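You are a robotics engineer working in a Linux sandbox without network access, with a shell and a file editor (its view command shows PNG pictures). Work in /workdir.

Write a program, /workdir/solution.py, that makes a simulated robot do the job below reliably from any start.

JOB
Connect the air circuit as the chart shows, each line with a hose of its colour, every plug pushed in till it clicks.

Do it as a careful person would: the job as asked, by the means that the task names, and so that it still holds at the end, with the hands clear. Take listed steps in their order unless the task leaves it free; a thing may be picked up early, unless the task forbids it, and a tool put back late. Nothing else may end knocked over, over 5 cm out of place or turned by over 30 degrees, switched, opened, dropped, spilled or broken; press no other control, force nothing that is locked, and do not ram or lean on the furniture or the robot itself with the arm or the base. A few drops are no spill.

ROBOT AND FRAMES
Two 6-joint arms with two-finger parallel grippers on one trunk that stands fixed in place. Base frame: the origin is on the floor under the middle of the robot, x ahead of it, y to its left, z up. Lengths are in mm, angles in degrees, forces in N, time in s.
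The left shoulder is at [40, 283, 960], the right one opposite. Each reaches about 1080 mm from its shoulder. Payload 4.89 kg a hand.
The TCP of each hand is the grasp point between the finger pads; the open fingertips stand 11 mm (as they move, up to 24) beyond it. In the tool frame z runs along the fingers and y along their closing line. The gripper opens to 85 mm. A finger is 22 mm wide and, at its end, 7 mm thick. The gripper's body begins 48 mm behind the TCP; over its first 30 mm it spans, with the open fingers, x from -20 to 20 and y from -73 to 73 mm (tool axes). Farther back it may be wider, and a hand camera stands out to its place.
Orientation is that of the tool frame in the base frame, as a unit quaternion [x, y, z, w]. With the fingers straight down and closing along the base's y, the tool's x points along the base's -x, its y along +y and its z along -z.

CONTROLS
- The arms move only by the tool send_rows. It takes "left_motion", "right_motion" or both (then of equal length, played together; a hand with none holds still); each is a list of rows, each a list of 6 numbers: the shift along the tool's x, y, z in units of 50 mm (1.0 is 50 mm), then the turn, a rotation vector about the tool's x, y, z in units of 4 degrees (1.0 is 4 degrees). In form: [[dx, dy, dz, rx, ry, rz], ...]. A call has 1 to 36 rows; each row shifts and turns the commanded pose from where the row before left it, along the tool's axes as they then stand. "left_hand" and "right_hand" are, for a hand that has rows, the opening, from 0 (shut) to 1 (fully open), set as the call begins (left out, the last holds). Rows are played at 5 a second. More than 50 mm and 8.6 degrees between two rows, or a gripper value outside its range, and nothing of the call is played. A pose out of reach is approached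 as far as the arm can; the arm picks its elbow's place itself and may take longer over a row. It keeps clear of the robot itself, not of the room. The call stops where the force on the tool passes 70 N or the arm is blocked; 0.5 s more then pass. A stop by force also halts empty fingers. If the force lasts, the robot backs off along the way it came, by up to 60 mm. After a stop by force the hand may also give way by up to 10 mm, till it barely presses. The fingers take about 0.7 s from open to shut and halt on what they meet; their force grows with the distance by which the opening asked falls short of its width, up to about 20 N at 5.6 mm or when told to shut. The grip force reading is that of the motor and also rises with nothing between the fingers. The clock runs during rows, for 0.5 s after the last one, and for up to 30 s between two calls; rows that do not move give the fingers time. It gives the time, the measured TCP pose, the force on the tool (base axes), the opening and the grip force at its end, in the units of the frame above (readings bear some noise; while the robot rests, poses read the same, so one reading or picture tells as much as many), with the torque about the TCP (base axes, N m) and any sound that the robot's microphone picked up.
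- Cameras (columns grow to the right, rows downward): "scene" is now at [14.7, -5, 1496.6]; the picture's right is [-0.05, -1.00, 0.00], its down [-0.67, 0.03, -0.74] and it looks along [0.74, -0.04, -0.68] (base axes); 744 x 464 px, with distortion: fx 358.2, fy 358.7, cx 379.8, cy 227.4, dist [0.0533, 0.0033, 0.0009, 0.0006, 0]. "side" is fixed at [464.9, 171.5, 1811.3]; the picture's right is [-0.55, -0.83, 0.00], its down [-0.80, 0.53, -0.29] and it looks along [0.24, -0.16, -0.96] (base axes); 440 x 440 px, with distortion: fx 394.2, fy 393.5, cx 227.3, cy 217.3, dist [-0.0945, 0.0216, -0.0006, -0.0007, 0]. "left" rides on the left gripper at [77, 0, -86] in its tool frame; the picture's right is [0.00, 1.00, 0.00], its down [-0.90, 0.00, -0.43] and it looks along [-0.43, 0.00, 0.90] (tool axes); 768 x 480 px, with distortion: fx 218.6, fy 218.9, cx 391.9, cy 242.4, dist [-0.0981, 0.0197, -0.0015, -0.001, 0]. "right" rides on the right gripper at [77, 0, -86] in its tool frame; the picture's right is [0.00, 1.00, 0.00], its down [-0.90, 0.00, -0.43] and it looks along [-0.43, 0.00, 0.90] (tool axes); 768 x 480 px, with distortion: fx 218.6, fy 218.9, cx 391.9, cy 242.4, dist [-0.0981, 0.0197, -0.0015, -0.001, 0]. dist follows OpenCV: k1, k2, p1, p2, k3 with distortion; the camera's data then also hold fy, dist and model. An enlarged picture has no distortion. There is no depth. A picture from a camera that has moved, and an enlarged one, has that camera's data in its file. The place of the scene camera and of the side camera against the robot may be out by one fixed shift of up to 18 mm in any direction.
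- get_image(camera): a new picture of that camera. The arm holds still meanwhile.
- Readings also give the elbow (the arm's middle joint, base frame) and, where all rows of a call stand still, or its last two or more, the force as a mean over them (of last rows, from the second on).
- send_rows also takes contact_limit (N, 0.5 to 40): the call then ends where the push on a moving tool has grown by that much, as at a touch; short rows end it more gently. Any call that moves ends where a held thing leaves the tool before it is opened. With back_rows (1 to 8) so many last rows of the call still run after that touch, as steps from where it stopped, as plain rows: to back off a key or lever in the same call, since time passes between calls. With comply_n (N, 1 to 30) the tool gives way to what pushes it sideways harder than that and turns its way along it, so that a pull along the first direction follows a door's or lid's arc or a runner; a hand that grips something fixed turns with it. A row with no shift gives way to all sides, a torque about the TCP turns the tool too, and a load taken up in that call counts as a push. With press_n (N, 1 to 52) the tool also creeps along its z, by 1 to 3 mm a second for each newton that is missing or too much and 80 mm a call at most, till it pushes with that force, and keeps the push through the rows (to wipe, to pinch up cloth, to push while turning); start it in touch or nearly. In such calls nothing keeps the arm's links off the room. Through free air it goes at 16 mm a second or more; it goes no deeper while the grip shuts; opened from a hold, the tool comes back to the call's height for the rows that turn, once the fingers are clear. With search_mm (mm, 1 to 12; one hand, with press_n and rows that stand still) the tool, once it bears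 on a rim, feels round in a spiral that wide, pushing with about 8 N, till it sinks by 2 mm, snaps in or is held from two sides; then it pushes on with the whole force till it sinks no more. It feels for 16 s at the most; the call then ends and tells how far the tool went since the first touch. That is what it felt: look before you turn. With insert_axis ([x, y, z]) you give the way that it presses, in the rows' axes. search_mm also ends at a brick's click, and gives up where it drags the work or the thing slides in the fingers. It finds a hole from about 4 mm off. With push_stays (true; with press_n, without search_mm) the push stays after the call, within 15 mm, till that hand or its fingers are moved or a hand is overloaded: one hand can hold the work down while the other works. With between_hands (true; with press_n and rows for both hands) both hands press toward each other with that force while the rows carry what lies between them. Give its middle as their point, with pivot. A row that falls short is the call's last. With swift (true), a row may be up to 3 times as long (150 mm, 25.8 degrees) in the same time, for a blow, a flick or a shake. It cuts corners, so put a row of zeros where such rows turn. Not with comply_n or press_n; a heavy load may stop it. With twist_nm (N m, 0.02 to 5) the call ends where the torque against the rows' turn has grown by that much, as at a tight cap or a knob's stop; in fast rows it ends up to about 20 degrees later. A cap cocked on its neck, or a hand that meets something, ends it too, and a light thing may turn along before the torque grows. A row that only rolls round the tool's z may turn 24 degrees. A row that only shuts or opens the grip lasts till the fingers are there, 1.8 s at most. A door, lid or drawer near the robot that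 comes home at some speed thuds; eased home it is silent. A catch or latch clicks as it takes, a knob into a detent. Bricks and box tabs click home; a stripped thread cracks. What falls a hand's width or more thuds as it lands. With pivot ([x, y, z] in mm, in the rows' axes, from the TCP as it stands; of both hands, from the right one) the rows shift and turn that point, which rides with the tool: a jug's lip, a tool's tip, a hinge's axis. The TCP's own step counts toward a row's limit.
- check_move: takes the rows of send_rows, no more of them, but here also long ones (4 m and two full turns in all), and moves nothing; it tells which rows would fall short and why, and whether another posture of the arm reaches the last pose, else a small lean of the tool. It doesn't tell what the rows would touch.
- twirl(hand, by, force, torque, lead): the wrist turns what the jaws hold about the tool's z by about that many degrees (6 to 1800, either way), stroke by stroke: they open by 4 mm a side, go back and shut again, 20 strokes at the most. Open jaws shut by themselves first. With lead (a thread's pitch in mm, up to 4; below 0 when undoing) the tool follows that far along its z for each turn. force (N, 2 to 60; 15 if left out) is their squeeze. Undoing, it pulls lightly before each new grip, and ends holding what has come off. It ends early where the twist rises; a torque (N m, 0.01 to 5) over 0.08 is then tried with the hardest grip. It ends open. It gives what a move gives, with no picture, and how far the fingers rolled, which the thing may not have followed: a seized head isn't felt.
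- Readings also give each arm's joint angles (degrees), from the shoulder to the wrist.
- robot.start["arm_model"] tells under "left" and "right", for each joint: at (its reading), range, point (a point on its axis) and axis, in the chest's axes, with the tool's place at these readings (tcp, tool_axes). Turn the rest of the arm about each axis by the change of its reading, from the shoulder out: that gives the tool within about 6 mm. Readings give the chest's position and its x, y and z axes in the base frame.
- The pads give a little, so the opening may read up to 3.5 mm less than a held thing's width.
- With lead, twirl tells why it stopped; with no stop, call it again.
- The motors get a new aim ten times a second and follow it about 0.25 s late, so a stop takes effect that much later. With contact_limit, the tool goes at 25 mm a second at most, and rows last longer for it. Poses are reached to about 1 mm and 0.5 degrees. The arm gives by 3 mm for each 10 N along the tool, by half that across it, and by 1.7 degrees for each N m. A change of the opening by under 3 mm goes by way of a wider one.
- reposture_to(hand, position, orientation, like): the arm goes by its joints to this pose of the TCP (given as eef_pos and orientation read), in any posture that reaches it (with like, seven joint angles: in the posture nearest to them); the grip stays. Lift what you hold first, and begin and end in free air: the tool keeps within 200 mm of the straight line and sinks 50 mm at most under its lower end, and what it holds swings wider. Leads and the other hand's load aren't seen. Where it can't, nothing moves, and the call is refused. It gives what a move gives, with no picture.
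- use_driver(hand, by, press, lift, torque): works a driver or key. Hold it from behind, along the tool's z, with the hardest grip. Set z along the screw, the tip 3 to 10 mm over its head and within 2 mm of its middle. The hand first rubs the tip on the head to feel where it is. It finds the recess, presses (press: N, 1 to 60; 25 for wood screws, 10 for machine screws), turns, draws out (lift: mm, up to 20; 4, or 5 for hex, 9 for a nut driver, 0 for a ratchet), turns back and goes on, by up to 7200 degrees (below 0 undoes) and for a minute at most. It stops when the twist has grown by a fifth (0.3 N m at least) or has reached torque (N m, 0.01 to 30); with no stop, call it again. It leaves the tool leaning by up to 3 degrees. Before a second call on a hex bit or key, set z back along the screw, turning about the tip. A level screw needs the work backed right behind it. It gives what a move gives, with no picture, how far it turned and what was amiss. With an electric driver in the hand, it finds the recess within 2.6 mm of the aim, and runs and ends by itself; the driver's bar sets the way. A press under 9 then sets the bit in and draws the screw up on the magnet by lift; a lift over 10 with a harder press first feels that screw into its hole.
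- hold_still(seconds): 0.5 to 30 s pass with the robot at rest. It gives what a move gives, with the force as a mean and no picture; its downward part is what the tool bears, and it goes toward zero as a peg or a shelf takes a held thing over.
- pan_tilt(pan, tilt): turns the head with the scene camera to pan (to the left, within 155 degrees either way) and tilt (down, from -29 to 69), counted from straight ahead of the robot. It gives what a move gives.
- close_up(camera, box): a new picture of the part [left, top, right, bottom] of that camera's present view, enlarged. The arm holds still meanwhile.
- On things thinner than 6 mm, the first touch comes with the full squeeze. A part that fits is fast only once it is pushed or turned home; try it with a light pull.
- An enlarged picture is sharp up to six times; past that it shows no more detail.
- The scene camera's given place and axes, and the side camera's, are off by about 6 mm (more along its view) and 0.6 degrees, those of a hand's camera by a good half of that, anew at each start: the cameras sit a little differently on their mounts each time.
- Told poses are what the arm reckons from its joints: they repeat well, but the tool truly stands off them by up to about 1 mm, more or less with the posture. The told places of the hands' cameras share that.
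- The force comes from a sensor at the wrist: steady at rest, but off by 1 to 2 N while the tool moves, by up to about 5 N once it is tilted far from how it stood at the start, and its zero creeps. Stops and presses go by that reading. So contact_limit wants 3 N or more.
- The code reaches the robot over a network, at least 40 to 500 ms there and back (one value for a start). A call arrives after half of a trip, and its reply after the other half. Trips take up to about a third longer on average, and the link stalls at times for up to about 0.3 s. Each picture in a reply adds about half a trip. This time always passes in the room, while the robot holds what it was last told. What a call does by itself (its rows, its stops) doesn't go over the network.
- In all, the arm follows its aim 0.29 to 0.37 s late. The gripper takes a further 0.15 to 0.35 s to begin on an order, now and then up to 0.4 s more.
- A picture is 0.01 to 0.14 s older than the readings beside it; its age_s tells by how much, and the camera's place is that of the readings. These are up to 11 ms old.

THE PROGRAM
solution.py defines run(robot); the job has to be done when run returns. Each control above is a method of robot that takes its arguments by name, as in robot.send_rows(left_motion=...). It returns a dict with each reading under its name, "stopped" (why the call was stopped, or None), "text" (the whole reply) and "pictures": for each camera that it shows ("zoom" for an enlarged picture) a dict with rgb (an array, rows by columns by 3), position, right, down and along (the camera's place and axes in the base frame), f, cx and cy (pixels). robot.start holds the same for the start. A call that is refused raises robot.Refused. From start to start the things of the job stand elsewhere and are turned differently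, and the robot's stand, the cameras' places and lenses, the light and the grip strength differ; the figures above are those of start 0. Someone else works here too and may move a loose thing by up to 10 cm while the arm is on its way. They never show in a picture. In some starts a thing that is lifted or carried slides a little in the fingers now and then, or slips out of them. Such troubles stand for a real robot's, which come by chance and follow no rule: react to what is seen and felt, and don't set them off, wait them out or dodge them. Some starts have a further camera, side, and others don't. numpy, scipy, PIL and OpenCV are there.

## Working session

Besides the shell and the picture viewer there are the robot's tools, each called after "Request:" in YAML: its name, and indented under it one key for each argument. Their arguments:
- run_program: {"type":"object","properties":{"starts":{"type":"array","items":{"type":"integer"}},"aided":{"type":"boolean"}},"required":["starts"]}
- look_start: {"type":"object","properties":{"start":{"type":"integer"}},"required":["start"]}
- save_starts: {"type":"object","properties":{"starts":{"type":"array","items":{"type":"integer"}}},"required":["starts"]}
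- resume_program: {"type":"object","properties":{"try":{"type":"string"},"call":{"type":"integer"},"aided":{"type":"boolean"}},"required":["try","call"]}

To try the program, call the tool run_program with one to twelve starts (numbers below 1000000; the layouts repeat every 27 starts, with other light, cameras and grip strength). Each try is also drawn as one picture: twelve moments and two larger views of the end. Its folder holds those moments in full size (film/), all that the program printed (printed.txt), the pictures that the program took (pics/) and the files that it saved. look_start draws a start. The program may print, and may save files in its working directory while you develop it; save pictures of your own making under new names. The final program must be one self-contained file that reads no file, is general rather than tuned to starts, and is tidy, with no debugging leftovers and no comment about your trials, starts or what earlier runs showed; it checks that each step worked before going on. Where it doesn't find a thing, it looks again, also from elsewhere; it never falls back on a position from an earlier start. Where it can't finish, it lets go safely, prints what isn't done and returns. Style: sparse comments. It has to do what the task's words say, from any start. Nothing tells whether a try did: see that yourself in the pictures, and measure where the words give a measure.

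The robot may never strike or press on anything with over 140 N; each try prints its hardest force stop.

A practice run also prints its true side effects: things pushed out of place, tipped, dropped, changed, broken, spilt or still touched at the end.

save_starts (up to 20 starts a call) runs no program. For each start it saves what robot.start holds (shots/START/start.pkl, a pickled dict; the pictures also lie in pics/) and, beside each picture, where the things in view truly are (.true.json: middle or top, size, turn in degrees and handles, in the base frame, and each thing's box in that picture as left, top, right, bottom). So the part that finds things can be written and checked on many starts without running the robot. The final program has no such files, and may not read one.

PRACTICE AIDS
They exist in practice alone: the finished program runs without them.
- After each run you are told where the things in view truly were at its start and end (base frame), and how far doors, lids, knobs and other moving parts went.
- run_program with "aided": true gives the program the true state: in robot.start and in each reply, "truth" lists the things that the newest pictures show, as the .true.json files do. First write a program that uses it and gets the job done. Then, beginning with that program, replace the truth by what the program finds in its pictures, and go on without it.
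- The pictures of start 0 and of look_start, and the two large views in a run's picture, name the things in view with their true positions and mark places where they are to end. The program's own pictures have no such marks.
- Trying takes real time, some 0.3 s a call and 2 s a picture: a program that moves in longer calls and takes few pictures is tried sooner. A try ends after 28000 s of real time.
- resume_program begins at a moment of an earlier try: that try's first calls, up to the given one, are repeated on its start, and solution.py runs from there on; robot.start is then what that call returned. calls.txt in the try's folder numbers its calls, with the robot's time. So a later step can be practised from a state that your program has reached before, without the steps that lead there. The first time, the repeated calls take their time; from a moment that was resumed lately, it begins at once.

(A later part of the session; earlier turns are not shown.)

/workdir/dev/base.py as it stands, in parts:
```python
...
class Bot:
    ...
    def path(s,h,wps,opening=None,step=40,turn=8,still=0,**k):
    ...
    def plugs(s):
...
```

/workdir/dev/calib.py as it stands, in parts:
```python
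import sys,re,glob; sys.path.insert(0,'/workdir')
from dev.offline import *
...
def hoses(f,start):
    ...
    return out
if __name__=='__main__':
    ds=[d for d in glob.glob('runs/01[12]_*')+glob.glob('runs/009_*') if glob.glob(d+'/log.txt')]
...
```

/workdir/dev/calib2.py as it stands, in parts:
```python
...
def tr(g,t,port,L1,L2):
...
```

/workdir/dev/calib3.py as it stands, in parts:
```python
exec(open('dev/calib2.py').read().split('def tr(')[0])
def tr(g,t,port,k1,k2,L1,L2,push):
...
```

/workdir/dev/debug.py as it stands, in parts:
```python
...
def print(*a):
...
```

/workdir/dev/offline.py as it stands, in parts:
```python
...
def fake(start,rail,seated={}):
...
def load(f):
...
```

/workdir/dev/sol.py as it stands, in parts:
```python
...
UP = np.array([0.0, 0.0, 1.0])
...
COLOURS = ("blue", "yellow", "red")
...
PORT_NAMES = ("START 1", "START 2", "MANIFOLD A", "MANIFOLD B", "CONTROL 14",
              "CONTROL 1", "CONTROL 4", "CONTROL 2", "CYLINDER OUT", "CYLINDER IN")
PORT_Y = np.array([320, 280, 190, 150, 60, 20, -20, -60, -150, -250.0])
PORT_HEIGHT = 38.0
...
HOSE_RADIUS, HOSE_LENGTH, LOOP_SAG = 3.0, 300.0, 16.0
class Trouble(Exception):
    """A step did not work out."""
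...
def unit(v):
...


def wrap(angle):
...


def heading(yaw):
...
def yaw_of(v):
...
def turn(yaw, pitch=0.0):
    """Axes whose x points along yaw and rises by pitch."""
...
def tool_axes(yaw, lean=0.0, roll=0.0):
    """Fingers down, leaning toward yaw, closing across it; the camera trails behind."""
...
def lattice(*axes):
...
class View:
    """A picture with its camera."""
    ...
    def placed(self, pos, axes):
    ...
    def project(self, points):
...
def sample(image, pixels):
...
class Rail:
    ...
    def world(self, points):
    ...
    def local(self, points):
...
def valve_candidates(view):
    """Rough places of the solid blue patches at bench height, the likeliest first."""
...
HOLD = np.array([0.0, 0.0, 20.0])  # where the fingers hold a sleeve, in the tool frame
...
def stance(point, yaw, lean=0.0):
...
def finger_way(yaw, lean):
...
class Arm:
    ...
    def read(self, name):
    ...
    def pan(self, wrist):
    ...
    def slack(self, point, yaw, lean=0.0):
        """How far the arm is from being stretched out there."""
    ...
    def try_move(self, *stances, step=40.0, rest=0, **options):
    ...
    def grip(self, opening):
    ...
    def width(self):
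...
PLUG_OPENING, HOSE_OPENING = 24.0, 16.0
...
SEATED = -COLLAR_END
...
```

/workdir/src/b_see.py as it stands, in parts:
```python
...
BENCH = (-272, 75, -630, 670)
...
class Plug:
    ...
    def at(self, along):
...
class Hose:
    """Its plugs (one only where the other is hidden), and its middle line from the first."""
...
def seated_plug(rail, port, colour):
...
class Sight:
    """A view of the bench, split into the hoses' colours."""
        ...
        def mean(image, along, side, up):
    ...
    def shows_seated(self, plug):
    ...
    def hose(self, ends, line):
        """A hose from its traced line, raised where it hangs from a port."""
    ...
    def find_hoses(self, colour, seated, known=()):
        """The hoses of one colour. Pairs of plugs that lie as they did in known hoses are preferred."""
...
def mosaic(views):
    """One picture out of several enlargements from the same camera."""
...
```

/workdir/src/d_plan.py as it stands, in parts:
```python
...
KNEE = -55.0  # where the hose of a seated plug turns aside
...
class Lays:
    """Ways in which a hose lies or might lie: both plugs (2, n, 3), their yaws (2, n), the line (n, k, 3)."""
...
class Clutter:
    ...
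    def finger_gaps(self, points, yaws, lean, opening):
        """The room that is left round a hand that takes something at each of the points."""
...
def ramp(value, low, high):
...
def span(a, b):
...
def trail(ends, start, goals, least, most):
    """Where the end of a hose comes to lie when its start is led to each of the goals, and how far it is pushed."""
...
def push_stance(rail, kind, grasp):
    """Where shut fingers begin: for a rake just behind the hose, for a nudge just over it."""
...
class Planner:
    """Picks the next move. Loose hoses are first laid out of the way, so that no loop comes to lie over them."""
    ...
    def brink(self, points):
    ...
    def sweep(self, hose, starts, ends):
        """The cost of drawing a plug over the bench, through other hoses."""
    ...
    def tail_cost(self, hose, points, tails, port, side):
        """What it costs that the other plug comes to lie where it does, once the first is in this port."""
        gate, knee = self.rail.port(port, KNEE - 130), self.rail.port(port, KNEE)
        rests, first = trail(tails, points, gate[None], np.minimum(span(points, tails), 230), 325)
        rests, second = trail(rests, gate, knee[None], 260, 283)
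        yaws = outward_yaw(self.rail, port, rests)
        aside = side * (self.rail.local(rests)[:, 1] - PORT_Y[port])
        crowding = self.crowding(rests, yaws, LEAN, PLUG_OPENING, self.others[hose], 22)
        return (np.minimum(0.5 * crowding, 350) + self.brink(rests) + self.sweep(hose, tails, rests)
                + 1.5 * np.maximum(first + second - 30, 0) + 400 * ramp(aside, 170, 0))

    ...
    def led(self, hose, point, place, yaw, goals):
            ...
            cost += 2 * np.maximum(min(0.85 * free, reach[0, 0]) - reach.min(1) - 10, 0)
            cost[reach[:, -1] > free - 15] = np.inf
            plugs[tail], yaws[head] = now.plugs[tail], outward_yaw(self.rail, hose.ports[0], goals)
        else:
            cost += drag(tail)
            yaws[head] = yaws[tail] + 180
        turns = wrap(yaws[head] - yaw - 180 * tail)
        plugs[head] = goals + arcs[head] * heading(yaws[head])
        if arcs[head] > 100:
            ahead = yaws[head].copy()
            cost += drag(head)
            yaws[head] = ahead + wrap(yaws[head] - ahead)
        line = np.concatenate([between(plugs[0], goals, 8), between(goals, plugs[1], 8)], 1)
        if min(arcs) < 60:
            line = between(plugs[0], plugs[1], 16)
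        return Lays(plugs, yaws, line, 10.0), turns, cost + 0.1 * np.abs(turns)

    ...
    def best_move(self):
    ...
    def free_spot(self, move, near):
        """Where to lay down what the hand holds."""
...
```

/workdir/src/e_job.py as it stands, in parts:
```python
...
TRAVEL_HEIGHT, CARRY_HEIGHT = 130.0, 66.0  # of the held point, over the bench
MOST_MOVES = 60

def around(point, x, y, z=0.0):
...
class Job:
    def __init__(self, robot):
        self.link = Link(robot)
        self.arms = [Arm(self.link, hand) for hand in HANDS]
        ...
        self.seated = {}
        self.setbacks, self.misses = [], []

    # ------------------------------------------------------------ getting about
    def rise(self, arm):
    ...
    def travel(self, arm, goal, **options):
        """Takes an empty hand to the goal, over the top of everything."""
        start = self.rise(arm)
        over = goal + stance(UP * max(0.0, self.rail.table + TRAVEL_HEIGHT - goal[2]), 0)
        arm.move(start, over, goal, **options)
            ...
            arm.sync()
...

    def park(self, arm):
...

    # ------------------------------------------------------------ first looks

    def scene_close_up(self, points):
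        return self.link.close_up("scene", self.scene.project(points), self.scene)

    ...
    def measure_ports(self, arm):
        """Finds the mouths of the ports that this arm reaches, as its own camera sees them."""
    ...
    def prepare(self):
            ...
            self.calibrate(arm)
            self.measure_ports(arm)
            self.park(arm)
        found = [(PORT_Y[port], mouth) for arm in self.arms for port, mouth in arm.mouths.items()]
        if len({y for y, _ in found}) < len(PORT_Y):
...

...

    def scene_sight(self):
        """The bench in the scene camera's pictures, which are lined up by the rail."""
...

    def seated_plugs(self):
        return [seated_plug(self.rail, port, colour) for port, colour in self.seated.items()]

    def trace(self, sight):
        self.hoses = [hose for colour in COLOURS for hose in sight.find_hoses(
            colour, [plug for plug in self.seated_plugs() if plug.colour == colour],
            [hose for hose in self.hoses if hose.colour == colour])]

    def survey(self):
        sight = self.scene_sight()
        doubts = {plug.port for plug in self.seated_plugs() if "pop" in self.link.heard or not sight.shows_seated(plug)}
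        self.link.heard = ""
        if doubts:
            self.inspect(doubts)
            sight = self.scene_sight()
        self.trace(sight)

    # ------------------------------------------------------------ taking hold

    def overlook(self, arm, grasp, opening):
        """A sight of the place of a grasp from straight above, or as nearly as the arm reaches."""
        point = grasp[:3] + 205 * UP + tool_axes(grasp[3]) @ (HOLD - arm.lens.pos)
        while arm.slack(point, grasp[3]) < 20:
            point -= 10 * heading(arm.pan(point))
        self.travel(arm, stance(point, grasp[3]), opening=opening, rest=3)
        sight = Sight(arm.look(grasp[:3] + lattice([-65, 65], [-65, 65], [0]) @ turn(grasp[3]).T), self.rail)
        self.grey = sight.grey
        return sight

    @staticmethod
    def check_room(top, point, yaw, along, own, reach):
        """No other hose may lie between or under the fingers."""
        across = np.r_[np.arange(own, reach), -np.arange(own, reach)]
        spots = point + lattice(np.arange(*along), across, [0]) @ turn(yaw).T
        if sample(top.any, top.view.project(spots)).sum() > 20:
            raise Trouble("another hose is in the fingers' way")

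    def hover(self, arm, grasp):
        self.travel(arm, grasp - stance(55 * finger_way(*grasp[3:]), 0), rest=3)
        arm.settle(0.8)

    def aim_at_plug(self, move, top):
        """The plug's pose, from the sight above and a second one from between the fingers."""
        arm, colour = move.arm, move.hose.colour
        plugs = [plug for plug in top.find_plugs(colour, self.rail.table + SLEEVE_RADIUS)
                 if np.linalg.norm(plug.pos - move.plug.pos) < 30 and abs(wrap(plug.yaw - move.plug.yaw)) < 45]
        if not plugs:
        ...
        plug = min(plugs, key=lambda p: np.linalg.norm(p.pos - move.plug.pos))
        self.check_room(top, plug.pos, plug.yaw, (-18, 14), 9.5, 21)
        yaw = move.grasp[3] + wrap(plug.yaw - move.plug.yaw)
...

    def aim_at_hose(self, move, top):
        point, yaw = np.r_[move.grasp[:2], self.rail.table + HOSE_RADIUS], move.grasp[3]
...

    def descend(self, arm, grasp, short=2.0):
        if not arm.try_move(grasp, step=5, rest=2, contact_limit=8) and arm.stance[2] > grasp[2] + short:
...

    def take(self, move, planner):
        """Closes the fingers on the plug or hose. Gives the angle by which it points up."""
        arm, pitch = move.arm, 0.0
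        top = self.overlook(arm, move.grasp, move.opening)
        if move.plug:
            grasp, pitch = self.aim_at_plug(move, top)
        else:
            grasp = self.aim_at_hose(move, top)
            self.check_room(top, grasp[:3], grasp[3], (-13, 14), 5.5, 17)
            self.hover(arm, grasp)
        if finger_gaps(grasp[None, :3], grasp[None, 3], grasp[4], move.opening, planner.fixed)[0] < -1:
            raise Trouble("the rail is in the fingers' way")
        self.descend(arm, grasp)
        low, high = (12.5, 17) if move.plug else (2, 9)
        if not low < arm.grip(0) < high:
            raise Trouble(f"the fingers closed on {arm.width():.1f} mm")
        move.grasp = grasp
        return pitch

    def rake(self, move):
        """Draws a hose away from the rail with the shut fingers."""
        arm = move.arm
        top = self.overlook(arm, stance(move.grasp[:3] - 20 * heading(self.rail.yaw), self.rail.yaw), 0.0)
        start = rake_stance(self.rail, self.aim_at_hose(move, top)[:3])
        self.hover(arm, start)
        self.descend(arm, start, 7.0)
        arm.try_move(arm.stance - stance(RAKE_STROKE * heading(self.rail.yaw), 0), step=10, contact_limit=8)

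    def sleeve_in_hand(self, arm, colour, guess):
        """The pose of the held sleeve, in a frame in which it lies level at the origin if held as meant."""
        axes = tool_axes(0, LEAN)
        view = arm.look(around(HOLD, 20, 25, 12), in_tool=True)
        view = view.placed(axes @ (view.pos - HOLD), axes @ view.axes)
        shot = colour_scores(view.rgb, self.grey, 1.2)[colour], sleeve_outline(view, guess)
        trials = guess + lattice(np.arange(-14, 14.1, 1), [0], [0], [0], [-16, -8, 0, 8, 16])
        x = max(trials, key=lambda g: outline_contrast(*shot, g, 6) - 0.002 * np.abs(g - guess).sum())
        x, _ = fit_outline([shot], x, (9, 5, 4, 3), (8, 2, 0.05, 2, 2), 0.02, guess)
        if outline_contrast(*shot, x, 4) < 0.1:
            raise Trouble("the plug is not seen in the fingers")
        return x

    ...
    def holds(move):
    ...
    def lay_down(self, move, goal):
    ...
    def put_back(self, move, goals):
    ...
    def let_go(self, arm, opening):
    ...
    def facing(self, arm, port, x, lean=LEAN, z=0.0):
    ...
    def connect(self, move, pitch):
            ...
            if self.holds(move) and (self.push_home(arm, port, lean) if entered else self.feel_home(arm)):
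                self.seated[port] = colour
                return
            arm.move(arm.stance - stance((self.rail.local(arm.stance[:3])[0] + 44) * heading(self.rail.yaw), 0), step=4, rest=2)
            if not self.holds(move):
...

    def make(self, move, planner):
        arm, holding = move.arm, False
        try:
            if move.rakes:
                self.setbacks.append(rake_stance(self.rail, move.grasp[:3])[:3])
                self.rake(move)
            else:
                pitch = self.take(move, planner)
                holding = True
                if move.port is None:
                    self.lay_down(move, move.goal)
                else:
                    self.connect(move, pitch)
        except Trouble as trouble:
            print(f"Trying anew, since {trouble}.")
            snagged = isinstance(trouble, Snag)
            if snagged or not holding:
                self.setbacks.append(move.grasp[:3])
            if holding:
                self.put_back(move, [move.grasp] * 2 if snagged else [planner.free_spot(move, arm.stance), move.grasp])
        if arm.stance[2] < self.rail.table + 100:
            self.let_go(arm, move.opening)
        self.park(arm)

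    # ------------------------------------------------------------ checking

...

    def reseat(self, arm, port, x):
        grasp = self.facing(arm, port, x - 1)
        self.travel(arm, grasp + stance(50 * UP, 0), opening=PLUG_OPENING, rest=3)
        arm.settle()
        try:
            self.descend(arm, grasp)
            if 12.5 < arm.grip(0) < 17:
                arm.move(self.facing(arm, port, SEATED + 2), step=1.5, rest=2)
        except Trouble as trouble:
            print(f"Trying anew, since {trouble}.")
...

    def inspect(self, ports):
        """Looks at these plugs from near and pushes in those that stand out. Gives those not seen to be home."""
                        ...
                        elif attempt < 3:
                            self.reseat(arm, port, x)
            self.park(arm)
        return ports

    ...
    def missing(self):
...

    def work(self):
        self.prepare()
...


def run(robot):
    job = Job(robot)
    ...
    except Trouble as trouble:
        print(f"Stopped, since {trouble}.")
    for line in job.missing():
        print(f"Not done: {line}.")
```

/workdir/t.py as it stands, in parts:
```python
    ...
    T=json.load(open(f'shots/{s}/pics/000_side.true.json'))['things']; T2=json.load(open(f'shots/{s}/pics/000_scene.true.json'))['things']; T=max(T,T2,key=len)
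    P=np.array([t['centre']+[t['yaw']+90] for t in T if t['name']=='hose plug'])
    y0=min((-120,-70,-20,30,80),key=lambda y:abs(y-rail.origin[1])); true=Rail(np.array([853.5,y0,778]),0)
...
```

```bash
cd /workdir; python3 - <<'EOF'
p='/workdir/src/e_job.py'; s=open(p).read()
def rep(a,b,cnt=1):
    global s
    assert s.count(a)>=1,a
    s=s.replace(a,b)
def between(a,b,new):
    global s
    i=s.index(a); j=s.index(b,i); s=s[:i]+new+s[j:]
rep("MOST_MOVES = 60","MOST_MOVES, MOST_IDLE = 90, 35")
rep("        self.setbacks, self.misses = [], []\n","        self.setbacks, self.misses, self.idle = [], [], 0\n        self.busy = self.arms[0]\n")
between("    # ------------------------------------------------------------ first looks","    def scene_close_up",'''    def turn_to(self, arm):
        """Only one arm at a time is over the bench."""
        if arm is not self.busy:
            self.park(self.busy)
        self.busy = arm

    def camera_over(self, arm, point, yaw):
        """The stance that has the hand's camera at this point, or as near to it as the arm reaches."""
        point = point + tool_axes(yaw) @ (HOLD - arm.lens.pos)
        while arm.slack(point, yaw) < 22:
            point -= 10 * heading(arm.pan(point))
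        return stance(point, yaw)

    # ------------------------------------------------------------ first looks

''')
rep('''        start = self.rise(arm)
''','''        self.turn_to(arm)
        start = self.rise(arm)
''')
rep('''            self.measure_ports(arm)
            self.park(arm)
''','''            self.measure_ports(arm)
''')
between("    def scene_sight(self):","    def seated_plugs",'''    @staticmethod
    def bench_strips(rail):
        edges = np.linspace(BENCH[2], BENCH[3], 4)
        return [rail.world(lattice([BENCH[0] - 10, 60], [a, b], [-PORT_HEIGHT, 10])) for a, b in zip(edges, edges[1:])]

    def top_sight(self, arm):
        """The bench as a hand's camera sees it from high above."""
        self.travel(arm, self.camera_over(arm, self.rail.world([-120, 20, 440]), 0.0), rest=3)
        return Sight(mosaic([arm.look(strip) for strip in self.bench_strips(self.rail)]), self.rail)

    def scene_sight(self):
        """The bench in the scene camera's pictures, which are lined up by the rail."""
        self.park(self.busy)
        view = mosaic([self.scene_close_up(strip) for strip in self.bench_strips(self.seen_rail)])
        return Sight(view.placed(view.pos + self.rail.origin - self.seen_rail.origin, view.axes), self.rail)

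''')
between("    def trace(self, sight):","    # ------------------------------------------------------------ taking hold",'''    def trace(self, sight):
        return [hose for colour in COLOURS for hose in sight.find_hoses(
            colour, [plug for plug in self.seated_plugs() if plug.colour == colour],
            [hose for hose in self.hoses if hose.colour == colour])]

    def flaws(self, hoses):
        """How much these hoses differ from the whole ones that the chart calls for."""
        whole = [hose for hose in hoses if len(hose.ends) == 2 and 0.85 < 5 * len(hose.line) / HOSE_LENGTH < 1.3]
        wanted = [line[0] for line in self.lines]
        return (sum(max(wanted.count(c) - [hose.colour for hose in whole].count(c), 0) for c in COLOURS)
                + sum(len(hose.ports) == 2 and (hose.colour, *sorted(hose.ports)) not in self.lines for hose in whole))

    def survey(self):
        """Checks the plugs that are in, and traces the hoses; where that leaves doubts, from elsewhere too."""
        sight = self.top_sight(self.busy)
        doubts = {plug.port for plug in self.seated_plugs() if "pop" in self.link.heard or not sight.shows_seated(plug)}
        self.link.heard = ""
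        if doubts:
            self.inspect(doubts)
            sight = self.top_sight(self.busy)
        other = next(arm for arm in self.arms if arm is not self.busy)
        found = [self.trace(sight)]
        for look in (lambda: self.top_sight(other), self.scene_sight):
            if self.flaws(found[-1]):
                found.append(self.trace(look()))
        self.hoses = min(found, key=self.flaws)

''')
between('''        point = grasp[:3] + 205 * UP''','''        sight = Sight(arm.look(grasp''','''        self.travel(arm, self.camera_over(arm, grasp[:3] + 205 * UP, grasp[3]), opening=opening, rest=3)
''')
rep("self.check_room(top, plug.pos, plug.yaw, (-18, 14), 9.5, 21)","self.check_room(top, plug.pos, plug.yaw, (-15, 12), 9.5, 18)")
between("    def aim_at_hose(","    def descend(",'''    def aim_at_hose(self, colour, grasp, sight, reach):
        """The grasp, set onto the hose that this sight shows nearest to it."""
        point, yaw = np.r_[grasp[:2], self.rail.table + HOSE_RADIUS], grasp[3]
        trials = lattice(np.arange(-reach, reach + 0.1, 0.5), np.arange(-30, 31, 3))
        centres = point + trials[:, :1] * heading(yaw + 90)
        axes = np.stack([heading(yaw + trials[:, 1]), heading(yaw + trials[:, 1] + 90)], 1)
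        inside, beside = (sample(sight.own[colour], sight.view.project(
            centres[:, None] + lattice(np.arange(-12, 13, 3), across) @ axes)).mean(1)
            for across in ([-2, 0, 2], [-5, -4, 4, 5]))
        k = (inside - 0.6 * beside - 0.015 * np.abs(trials[:, 0])).argmax()
        if inside[k] < 0.7:
            raise Trouble("the hose is not where it was seen")
        return stance(centres[k] + 2 * UP, yaw + trials[k, 1])

''')
between("    def take(self","    def sleeve_in_hand",'''    def take(self, move, planner):
        """Closes the fingers on the plug or hose. Gives the angle by which it points up."""
        arm, colour, pitch = move.arm, move.hose.colour, 0.0
        if move.kind == "unplug":
            return self.unplug(move)
        top = self.overlook(arm, move.grasp, move.opening)
        if move.plug:
            grasp, pitch = self.aim_at_plug(move, top)
        else:
            grasp = self.aim_at_hose(colour, move.grasp, top, 20)
            self.check_room(top, grasp[:3], grasp[3], (-11, 12), 6, 14)
            self.hover(arm, grasp)
            grasp = self.aim_at_hose(colour, grasp, Sight(arm.look(around(grasp[:3], 25, 25, 10)), self.rail, top.grey), 8)
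            self.hover(arm, grasp)
        if planner.fixed.finger_gaps(grasp[None, :3], grasp[None, 3], grasp[4], move.opening)[0] < -1:
            raise Trouble("the rail is in the fingers' way")
        self.descend(arm, grasp)
        self.close_on(arm, *((12.5, 17) if move.plug else (2, 9)))
        move.grasp = grasp
        return pitch

    @staticmethod
    def close_on(arm, least, most):
        if not least < arm.grip(0) < most:
            raise Trouble(f"the fingers closed on {arm.width():.1f} mm")

    def take_at_port(self, arm, port, x):
        grasp = self.facing(arm, port, x - 1)
        self.travel(arm, grasp + stance(50 * UP, 0), opening=PLUG_OPENING, rest=3)
        arm.settle()
        self.descend(arm, grasp)
        self.close_on(arm, 12.5, 17)

    def unplug(self, move):
        arm, port = move.arm, move.plug.port
        self.take_at_port(arm, port, SEATED)
        if not arm.try_move(self.facing(arm, port, -50), step=3, rest=2, contact_limit=16) or not self.holds(move):
            raise Trouble("the plug does not come out")
        del self.seated[port]
        move.grasp = move.goal

    def push(self, move):
        """Pushes a hose along with the shut fingers."""
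        arm = move.arm
        start = push_stance(self.rail, move.kind, move.grasp)
        self.setbacks.append(start[:3])
        top = self.overlook(arm, stance((move.grasp[:3] + move.goal[:3]) / 2, start[3]), 0.0)
        start = push_stance(self.rail, move.kind, self.aim_at_hose(move.hose.colour, move.grasp, top, 12))
        self.hover(arm, start)
        self.descend(arm, start, 7.0 if move.kind == "rake" else 3.0)
        arm.try_move(arm.stance + move.goal - move.grasp, step=10, contact_limit=8)

''')
rep('''        self.travel(arm, grasp - stance(55 * finger_way(*grasp[3:]), 0), rest=3)
''','''        goal = grasp - stance(55 * finger_way(*grasp[3:]), 0)
        if np.linalg.norm(goal[:3] - arm.stance[:3]) < 20:
            arm.move(goal, rest=3)
        else:
            self.travel(arm, goal, rest=3)
''')
rep('''                self.seated[port] = colour
''','''                self.seated[port] = colour
                self.setbacks, self.idle = [], 0
''')
between("    def make(self","    # ------------------------------------------------------------ checking",'''    def make(self, move, planner):
        arm, holding = move.arm, False
        place = move.grasp[:3]
        self.idle += 1
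        try:
            if move.pushes:
                self.push(move)
            else:
                self.setbacks.append(place)
                pitch = self.take(move, planner)
                holding = True
                if move.kind == "connect":
                    self.connect(move, pitch)
                else:
                    self.lay_down(move, move.goal)
        except Trouble as trouble:
            print(f"Trying anew, since {trouble}.")
            if holding:
                snagged = isinstance(trouble, Snag)
                self.put_back(move, [move.grasp] * 2 if snagged else [planner.free_spot(move, arm.stance), move.grasp])
        if arm.stance[2] < self.rail.table + 100:
            self.let_go(arm, move.opening)

''')
between("    def reseat(self","    def inspect(",'''    def reseat(self, arm, port, x):
        try:
            self.take_at_port(arm, port, x)
            arm.move(self.facing(arm, port, SEATED + 2), step=1.5, rest=2)
        except Trouble as trouble:
            print(f"Trying anew, since {trouble}.")
        self.let_go(arm, PLUG_OPENING)

''')
rep('''                            self.reseat(arm, port, x)
            self.park(arm)
''','''                            self.reseat(arm, port, x)
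''')
between("    def work(self):","def run(robot):",'''    def step(self):
        """Makes one move; true when the job is done."""
        if not self.missing():
            for port in self.inspect(self.seated):
                print(f"Not done: the plug in {PORT_NAMES[port]} stands out.")
            return not self.missing()
        self.survey()
        planner = Planner(self)
        move = planner.best_move()
        if move is None:
            raise Trouble("no hose can be taken")
        self.make(move, planner)
        return False

    def work(self):
        self.prepare()
        for _ in range(MOST_MOVES):
            try:
                if self.idle > MOST_IDLE or self.step():
                    return
            except Trouble as trouble:
                print(f"Trying anew, since {trouble}.")
                self.idle += 5

    def withdraw(self):
        for arm in self.arms:
            with contextlib.suppress(Trouble):
                if arm.opening == 0:
                    arm.grip(PLUG_OPENING)
                self.park(arm)


''')
rep('''        print(f"Stopped, since {trouble}.")
''','''        print(f"Stopped, since {trouble}.")
    job.withdraw()
''')
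open(p,'w').write(s)
EOF
cat > dev/toy.py <<'EOF'
"""2D toy world for the planner's logic."""
import sys,json,os; os.environ['OMP_NUM_THREADS']='1'; os.environ['OPENBLAS_NUM_THREADS']='1'; sys.path.insert(0,'/workdir')
from dev.offline import *
N=18; H=20.
D2=np.diff(np.eye(N),2,axis=0); W=np.ones(N-2); W[[0,-1]]=6
B=float(os.environ.get('B',6000)); KB=np.kron(D2.T@(W[:,None]*D2),np.eye(2))*B/H**3
def relax(p,pins,mu,iters=6):
    p0=p.copy(); p=p.copy()
    for i,q in pins.items(): p[i]=q
    for it in range(iters):
        e=np.diff(p,axis=0); l=np.linalg.norm(e,axis=1); t=e/l[:,None]
        J=np.zeros((N-1,N,2)); J[range(N-1),range(N-1)]=-t; J[range(N-1),range(1,N)]=t; J=J.reshape(N-1,-1)
        w=np.repeat(mu/np.maximum(np.linalg.norm(p-p0,axis=1),.5 if it else 4)+2e-4,2)
        A=KB+3*J.T@J+np.diag(w); g=KB@p.ravel()+3*J.T@(l-H)+w*(p-p0).ravel()
        for i in pins: A[2*i,2*i]+=1e4; A[2*i+1,2*i+1]+=1e4
        d=np.linalg.solve(A,g).reshape(-1,2); p-=d*min(1,8/(np.abs(d).max()+1e-9))
    return p
class Toy:
    def __init__(s,start,rng):
        T=json.load(open(f'shots/{start%27}/pics/000_scene.true.json'))['things']
        s.rng=rng; s.h=[]
        s.rail=RAILS[start%27]
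        pl=[np.array(t['centre'][:2]) for t in T if t['name']=='hose plug']
        for k,c in enumerate(['blue','blue','yellow','red','red']):
            if start<27: a,b=pl[2*k:2*k+2]; m=(a+b)/2; u=unit(b-a)
            else:
                while 1:
                    m=s.rail.world([rng.uniform(-230,-25),rng.uniform(-400,420),0])[:2]; u=heading(90+rng.uniform(-25,25))[:2]
                    x=s.rail.local(np.c_[m+np.outer([-190,190],u),[0,0]])[:,0]
                    if x.max()<-10 and x.min()>-250: break
            s.h.append(dict(c=c,p=m+np.outer(np.linspace(-170,170,N),u)+rng.normal(0,.5,(N,2)),ports=[None,None],t=k))
    def pins(s,h):
        r={}
        for e,port in enumerate(h['ports']):
            if port is not None: r.update({(i if e==0 else N-1-i):s.rail.port(port,-15-20*i)[:2] for i in (0,1)})
        return r
    def mu(s,h,held=()):
        m=np.full(N,.02); m[[0,-1]]=.25
        for i in list(held)+list(s.pins(h)): m*=np.clip((np.abs(np.arange(N)-i)-5)/6,0,1)
        return m
    def see(s,j):
        j.hoses=[]; j.seated={p:h['c'] for h in s.h for p in h['ports'] if p is not None}
        from scipy.interpolate import CubicSpline
        for h in s.h:
            sp=CubicSpline(np.arange(N)*H,h['p']); xy=sp(np.arange(20,321,5.)); share=np.linspace(0,1,61)
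            held=[a for port,a in zip(h['ports'],(share,1-share)) if port is not None]
            z=np.full(61,s.rail.table+3)
            if len(held)==2: z=s.rail.origin[2]-16*np.sin(np.pi*share)**2
            elif held: z+=35*np.cos(np.minimum(held[0]*61/46,1)*np.pi/2)**2
            ends=[seated_plug(s.rail,port,h['c']) if port is not None else Plug(h['c'],np.r_[h['p'][i],s.rail.table+7],float(yaw_of(h['p'][i]-h['p'][k]))) for port,i,k in zip(h['ports'],(0,-1),(1,-2))]
            j.hoses.append(Hose(h['c'],ends,np.c_[xy,z])); j.hoses[-1].toy=h
    def lead(s,h,at,stances,hold=True):
        p=h['p']; i=int(np.linalg.norm(p-at[:2],axis=1).argmin()); k=i+1 if i<N-1 else i-1
        off=(p[[i,k]]-at[:2])@turn(at[3])[:2,:2]; cur=at
        for g in stances:
            for c in np.linspace(cur,g,int(max(span(cur,g)/8,abs(g[3]-cur[3])/4))+2)[1:]:
                q=c[:2]+off@turn(c[3])[:2,:2].T
                p=relax(p,{i:q[0],**({k:q[1]} if hold else {}),**s.pins(h)},s.mu(h,[i] if hold else []))
            cur=g
        h['p']=p; return i
    def settle(s,h):
        for _ in range(25): h['p']=relax(h['p'],s.pins(h),s.mu(h))
    def do(s,j,m,P):
        h=m.hose.toy; j.idle+=1; r=s.rail
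        j.setbacks.append(push_stance(r,m.kind,m.grasp)[:3] if m.pushes else m.grasp[:3])
        if m.kind in('connect','shift') and P.others[m.hose].finger_gaps(m.grasp[None,:3],m.grasp[None,3],m.grasp[4],m.opening)[0]<0: return 'veto'
        if m.kind=='unplug': h['ports']=[None if p==m.plug.port else p for p in h['ports']]
        if m.kind=='connect':
            gate=stance(r.port(m.port,-90),r.yaw,15)
            if s.rng.random()<SLIP:
                s.lead(h,m.grasp,[m.grasp+(gate-m.grasp)*s.rng.random()]); s.settle(h); return 'slip'
            i=s.lead(h,m.grasp,[gate,stance(r.port(m.port,-15),r.yaw,15)])
            h['ports'][int(i>5)]=m.port; j.idle=0; j.setbacks=[]
        elif m.kind=='nudge': s.lead(h,stance(m.grasp[:3]+42*unit((m.goal-m.grasp)[:3]),m.grasp[3]),[m.goal+stance(25*unit((m.goal-m.grasp)[:3]),0)],False)
        else: s.lead(h,m.grasp,[m.goal],m.kind!='rake')
        s.settle(h); return ''
    def draw(s,m,text):
        im=np.full((130,440,3),120,np.uint8); f=lambda p:(((s.rail.local(np.c_[p[...,:2].reshape(-1,2),np.zeros(p[...,0].size)])[:,1::-1])*-1+[680,75])/3).astype(np.int32)
        cv2.line(im,(104,25),(349,25),(0,0,0),2); cv2.line(im,(0,117),(440,117),(0,0,0),1)
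        for h in s.h:
            c=dict(blue=(255,80,0),red=(0,0,220),yellow=(0,220,240))[h['c']]; q=f(h['p']); cv2.polylines(im,[q],False,c,1,cv2.LINE_AA)
            for e in (0,-1): cv2.circle(im,tuple(q[e]),3,c,-1)
        if m: cv2.arrowedLine(im,tuple(f(m.grasp)[0]),tuple(f(s.rail.port(m.port) if m.goal is None else m.goal)[0]),(255,255,255),1,tipLength=.08)
        cv2.putText(im,text,(3,12),0,.42,(255,255,255),1); im[:,-1]=0; return im
RAILS=pickle.load(open('dev/rails.pkl','rb')); RAILS=[Rail(x[:3],x[3]) for x in RAILS]
SLIP=float(os.environ.get('SLIP',0))
def play(start):
    t=Toy(start,np.random.default_rng(start)); j=fake(start,t.rail); ims=[]; log=''; t0=time.time(); worst=0
    for n in range(50):
        t.see(j)
        if not j.missing(): break
        P=Planner(j); m=P.best_move()
        if m is None: log+='NONE'; break
        ims.append(t.draw(m,f'{n} {m.kind} {m.arm.hand} {m.cost:.0f}'))
        r=t.do(j,m,P); log+=dict(connect='C' if m.cost<400 else 'X',shift=('s' if m.plug else 'h') if not m.hose.ports else ('f' if m.plug else 'g'),rake='r',nudge='n',unplug='u')[m.kind]+dict(veto='!',slip='~').get(r,'')
        worst=min(worst,min(t.rail.local(np.c_[h['p'],np.zeros(N)])[:,0].min() for h in t.h))
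    ims.append(t.draw(None,'end')); ims+=[0*ims[0]]*(-len(ims)%4)
    cv2.imwrite(f'v/toy{start}.png',np.vstack([np.hstack(ims[i:i+4]) for i in range(0,min(len(ims),32),4)]))
    return f'{start} {"ok" if not j.missing() else "FAIL"} {n} {log} x{worst:.0f} {time.time()-t0:.0f}s'
if __name__=='__main__':
    from multiprocessing import Pool
    for r in Pool(2).imap(play,eval(sys.argv[1])): print(r,flush=True)
EOF
python3 - <<'EOF'
import json,pickle,numpy as np
T=json.load(open('/workdir/shots/0/pics/000_scene.true.json'))['things']
print([(t['name'],t['centre']) for t in T if 'hose' not in t['name']])
EOF
```

```text
[]
```

```bash
cd /workdir; sed -n 30,40p dev/fit0.py; cat t.py | head -40; python3 - <<'EOF'
import json
d=json.load(open('/workdir/shots/0/pics/000_scene.true.json')); print(d.keys(), {k:str(v)[:600] for k,v in d.items() if k!='things'})
EOF
ls *.pkl dev/*.pkl
```

```text
def blob(c,P):
    s=c['f']*8/((P-c['position'])@c['along']); d=dark(c)
    return cv2.GaussianBlur(d,(0,0),s*.5)-cv2.GaussianBlur(d,(0,0),s*1.3)
def data(): return {int(f.split('start')[1].split('/')[0]):pickle.load(open(f,'rb')) for f in sorted(glob.glob('runs/00[89]_*/D.pkl'))}
exec(open('src/a_geom.py').read()+open('src/b_see.py').read())
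from dev.fit0 import data
from dev.show import draw
import json,time
out=[]
for s,D in data().items():
    v=View(D['scene']); rail,m=find_rail(View(D['rail']),valve_candidates(v)[0])
    ch=View(D['chart']); print(s,read_chart(ch,ch.scale(rail.world([290,0,100]))))
    T=json.load(open(f'shots/{s}/pics/000_side.true.json'))['things']; T2=json.load(open(f'shots/{s}/pics/000_scene.true.json'))['things']; T=max(T,T2,key=len)
    P=np.array([t['centre']+[t['yaw']+90] for t in T if t['name']=='hose plug'])
    y0=min((-120,-70,-20,30,80),key=lambda y:abs(y-rail.origin[1])); true=Rail(np.array([853.5,y0,778]),0)
    w=mosaic([View(D['hl']),View(D['hr'])]); Rm=turn(true.yaw-rail.yaw)
    w=w.placed(true.origin+Rm@(w.pos-rail.origin),Rm@w.axes)
    t0=time.time(); S=Sight(w,true); H=[h for c in COLOURS for h in S.find_hoses(c,[])]
    E=[]
    for h in H:
        for e in h.ends:
            c=e.at(4.5); k=np.linalg.norm(P[:,:3]-c,axis=1).argmin(); E.append(np.r_[c[:2]-P[k,:2],wrap(e.yaw-P[k,3]),e.score*10])
    E=np.array(E); print('   ',[(len(h.ends),len(h.line)*5,h.covered) for h in H],abs(E).max(0),E[:,3].min().round(1),round(time.time()-t0,1))
    im=draw(S,H); u=w.project(true.world(lattice([-300,80],[-560,640],[-38]))).astype(int); out.append(cv2.resize(im[max(0,u[:,1].min()):u[:,1].max(),max(0,u[:,0].min()):u[:,0].max()],(860,220)))
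out.append(out[0]*0)
cv2.imwrite('v/a.png',np.vstack([np.hstack(out[i:i+2]) for i in range(0,12,2)]))
dict_keys(['time_s', 'things']) {'time_s': '0.0'}
dev/moves.pklls: cannot access '*.pkl': No such file or directory
```

```bash
cd /workdir; cat > dev/mkrails.py <<'EOF'
import sys; sys.path.insert(0,'/workdir')
from dev.offline import *
R=[]
for s in range(27):
    v=View(pickle.load(open(f'shots/{s}/start.pkl','rb'))['pictures']['scene']); c=valve_candidates(v)[0]
    y=min((-120,-70,-20,30,80),key=lambda y:abs(y-c[1])); R.append(np.array([903.5 if s in(4,6,24,25) else 853.5,y,778,0]))
pickle.dump(R,open('dev/rails.pkl','wb')); print([int(r[1]) for r in R])
EOF
python3 dev/mkrails.py; time python3 dev/toy.py "[0,6,20,9]"
```

```text
[-70, -70, -20, -20, -70, -120, -120, -70, -20, 30, 30, 80, -20, 80, -20, -20, -70, -20, -20, 30, 80, 30, -70, 30, -120, -70, -20]
0 ok 16 hhCCsCChCgCCCsCC x-303 9s
6 ok 19 ssCgCshsCgCCChCCsCC x-338 12s
20 ok 17 sCgCCCsshCgCCCsCC x-265 10s
9 ok 15 hCgChCCCgCCCsCC x-330 7s
real	0m19.147s
user	0m36.838s
sys	0m0.449s
```

View /workdir/v/toy6.png

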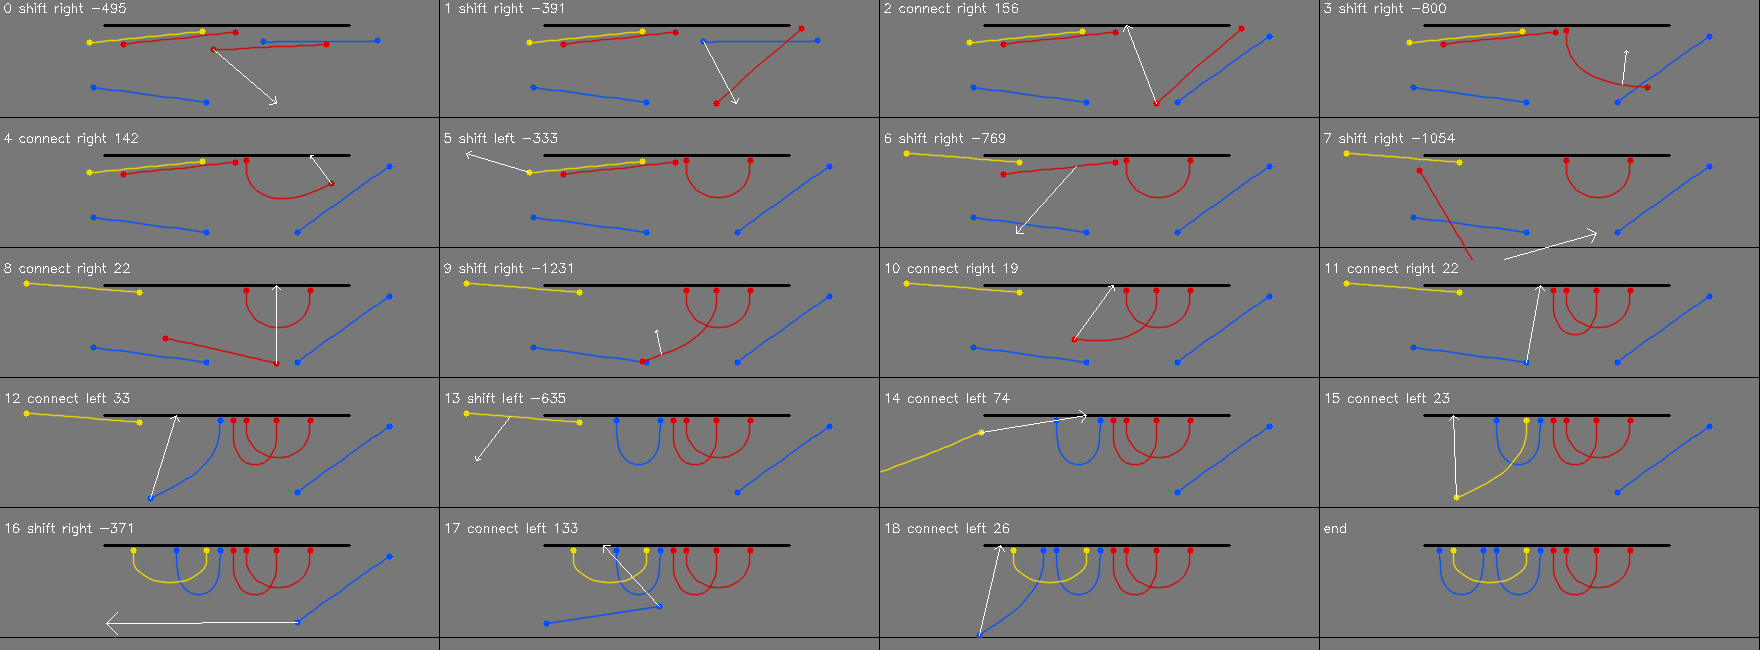

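```bash
cd /workdir; cat > dev/calib4.py <<'EOF'
exec(open('dev/calib2.py').read().split('def tr(')[0])
import dev.toy as T
t=T.Toy(0,np.random.default_rng(0)); t.rail=Rail(np.zeros(3),0.)
K0=T.KB/T.B
for B in (600,1200,2400,6000):
    T.KB=K0*B; E=[];Y=[]
    for g,tl,port,t2,y2,y1,d,n in S:
        if abs(span(g,tl)-335)>15: continue
        h=dict(c='red',p=np.linspace(g[:2],tl[:2],18)+np.random.normal(0,.5,(18,2)),ports=[None,None])
        t.lead(h,stance(g,yaw_of(g-tl)),[stance(t.rail.port(port,-90),0),stance(t.rail.port(port,-15),0)]); h['ports'][0]=port; t.settle(h)
        sg=np.sign(t2[1]-PORT_Y[port]); E.append(np.r_[(h['p'][-1]-t2[:2])*(1,sg),sg*wrap(yaw_of(h['p'][-1]-h['p'][-2])-y2)])
    print(B,np.median(E,0),np.median(np.abs(E),0))
rail=t.rail; E=[]
for g,tl,port,t2,y2,y1,d,n in S:
    gate, knee = rail.port(port, KNEE - 130), rail.port(port, KNEE)
    r,a = trail(tl[None], g[None], gate[None], min(span(g,tl),230), 325); r,b = trail(r, gate, knee[None], 260, 283)
    E.append(np.r_[(r[0]-t2)[:2]*(1,np.sign(t2[1]-PORT_Y[port])),a+b])
E=np.array(E); print(np.median(E,0),np.median(abs(E),0)); print(E[np.abs(E[:,:2]).max(1)>25].round().T)
EOF
python3 dev/calib4.py
```

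```text
600 [16.6 13.5 -3.5] [16.6 14.4  5.4]
1200 [12.2  9.  -3.8] [14.2  9.1  5.7]
2400 [-3.1  0.6 -2.5] [4.8 6.  5.2]
6000 [-63.1 -21.6  12.5] [63.1 33.1 12.5]
[22.2 10.   0. ] [22.8 10.7  0. ]
[[  37.   37.   37.   26.   35. -174.   40.   54.   29.   98.   64.  196.   36.   29.   38.   38.   37.]
 [  43.   21.   40.   10.   18. -244.   19.  114.   12.  210.   62.   66.   68.   10.   19.   15.   20.]
 [ 115.    0.   81.    8.    0.  481.    0.  127.    0.  255.  127.  232.  139.   13.    0.    0.    0.]]
```

```bash
cd /workdir; sed -i "s/os.environ.get('B',6000)/os.environ.get('B',2400)/" dev/toy.py; cat > dev/calib5.py <<'EOF'
exec(open('dev/calib2.py').read().split('def tr(')[0])
import dev.toy as T
rng=np.random.default_rng(1)
t=T.Toy(0,rng); t.rail=rail=Rail(np.zeros(3),0.)
D=[]
while len(D)<120:
    g=np.array([rng.uniform(-240,-50),rng.uniform(-120,500),0]); tl=g+337*heading(90+rng.uniform(-35,35))
    if not -245<tl[0]<-10: continue
    h=dict(c='red',p=np.linspace(g[:2],tl[:2],18)+rng.normal(0,.5,(18,2)),ports=[None,None])
    t.lead(h,stance(g,yaw_of(g-tl)),[stance(rail.port(5,-90),0),stance(rail.port(5,-15),0)]); h['ports'][0]=5; t.settle(h)
    D.append((g,tl,np.r_[h['p'][-1],0]))
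G,TL,RS=map(np.array,zip(*D))
def model(x,G,TL,port):
    r,a=trail(TL,G,rail.port(port,-x[0])[None],x[1],x[2]); r,b=trail(r,rail.port(port,-x[0]),rail.port(port,-x[3])[None],x[4],x[5]); return r,a+b
from scipy.optimize import minimize
f=lambda x:np.sqrt(25+span(model(x,G,TL,5)[0],RS)**2).mean()
r=minimize(f,[185,230,325,55,260,283],method='Powell'); print(r.x,r.fun,f([185,230,325,55,260,283]))
for x in (r.x,[240,230,325,55,260,283],[240,230,340,55,260,283]):
  E=np.array([np.r_[(model(x,g[None],tl[None],p)[0][0]-t2)[:2]*(1,np.sign(t2[1]-PORT_Y[p]))] for g,tl,p,t2,*_ in S]); print(f(x),np.median(E,0),np.median(abs(E),0))
e=model(r.x,G,TL,5)[0]-RS; k=np.argsort(-span(e,0*e))[:8]; print(np.c_[G[k,:2],TL[k,:2],RS[k,:2],e[k,:2],model(r.x,G,TL,5)[1][k]].round())
EOF
python3 dev/calib5.py
```

```text
[260.6 495.  314.1  98.6 256.2 263. ] 7.247943270554772 35.841399947293816
7.247943270554772 [1.3 0.8] [7.4 8.7]
18.693928366436715 [13.7  9.8] [16.5 10.6]
17.35660670047365 [11.4  9.6] [15.8 10. ]
[[-207.  -76.  -39.  216.  -32.  245.   15.   18.  124.]
 [-235. -114. -165.  216. -162.  261.   12.   15.  136.]
 [-161.  -77.  -46.  240.  -48.  257.    8.   12.  102.]
 [-166.  -59.  -33.  251.  -42.  259.    8.    9.   89.]
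 [ -71.  292. -162.  617. -177.  273.   -9.   -5.    3.]
 [-194.   86. -227.  421. -229.  246.    8.    7.    0.]
 [-135.  113.  -14.  427. -113.  279.   10.   -3.   39.]
 [ -52.  199. -228.  486. -199.  263.   -9.   -5.    0.]]
```

```bash
cd /workdir; python3 - <<'EOF'
p='/workdir/src/d_plan.py'; s=open(p).read()
def rep(a,b):
    global s
    assert s.count(a)==1,a
    s=s.replace(a,b)
rep('''        gate, knee = self.rail.port(port, KNEE - 130), self.rail.port(port, KNEE)
        rests, first = trail(tails, points, gate[None], np.minimum(span(points, tails), 230), 325)
        rests, second = trail(rests, gate, knee[None], 260, 283)
''','''        swing, bend = self.rail.port(port, -260)[None], self.rail.port(port, -100)[None]
        rests = trail(trail(tails, points, swing, 314, 314)[0], swing, bend, 256, 263)[0]
        squeeze = np.maximum(225 - span(between(points, bend, 6), tails[:, None]).min(1), 0)
''')
rep("+ 1.5 * np.maximum(first + second - 30, 0) + 400","+ 3 * squeeze + 400")
rep('''        if arcs[head] > 100:
            ahead''','''        if arcs[head] < 190:
            stir = plugs[head] - now.plugs[head]
            forward = np.maximum((stir * heading(yaws[head])).sum(1), 0)
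            cost += ramp(arcs[head], 40, 170) * (0.3 * span(stir, 0 * stir) + forward + self.sweep(hose, now.plugs[head], plugs[head]))
        else:
            ahead''')
rep("        return Lays(plugs, yaws, line, 10.0), turns, cost + 0.1 * np.abs(turns)","        cost += ramp(arcs[head], 40, 170) * self.brink(plugs[head] - 30 * heading(self.rail.yaw))\n        return Lays(plugs, yaws, line, 10.0), turns, cost + 0.1 * np.abs(turns)")
open(p,'w').write(s)
EOF
time python3 dev/toy.py "range(27)"
```

```text
0 ok 16 hhhCCCCssCCsCCCC x-243 10s
1 ok 11 CCCCsCCCCCC x-233 2s
2 ok 13 CCsCCsCCCCsCC x-235 5s
3 ok 15 shssCCCCCCCCsCC x-235 10s
4 ok 15 sCCsssCCCCsCCCC x-235 9s
5 ok 10 CCCCCCCCCC x-253 1s
6 ok 16 ssCCshCCCChCCsCC x-236 7s
7 ok 13 sCCCCsCCCCsCC x-235 5s
8 ok 12 ssCCCCCCCCCC x-246 6s
9 ok 16 hshCCCChCCssCCCC x-242 9s
10 ok 13 hCCsCCCCCCsCC x-235 5s
11 ok 16 sCChhsCCCCCCsCgC x-234 8s
12 ok 17 ssCCssCCsCCsCCsCC x-255 11s
13 ok 11 CCsCCCCCCCC x-237 3s
14 ok 14 sCCsCCsCCsCCCC x-236 7s
15 ok 16 ssCCsCCsCCsCCsCC x-235 10s
16 ok 12 sCCsCCCCCCCC x-228 5s
17 ok 10 CCCCCCCCCC x-230 1s
18 ok 14 hCCCCsCCsCCsCC x-235 5s
19 ok 12 sCCCChCCCCCC x-235 4s
20 ok 18 hhhsCCCCsshhCCCCCC x-236 15s
21 ok 15 hshCCCCsCCsCCCC x-235 10s
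22 ok 11 hCCCCCCCCCC x-211 3s
23 ok 10 CCCCCCCCCC x-224 1s
24 ok 12 ssCCCCCCCCCC x-240 4s
25 ok 15 CCCCssCChCChsCC x-240 4s
26 ok 13 hCCsCCsCCCCCC x-235 6s
real	1m26.284s
user	2m44.747s
sys	0m0.306s
```

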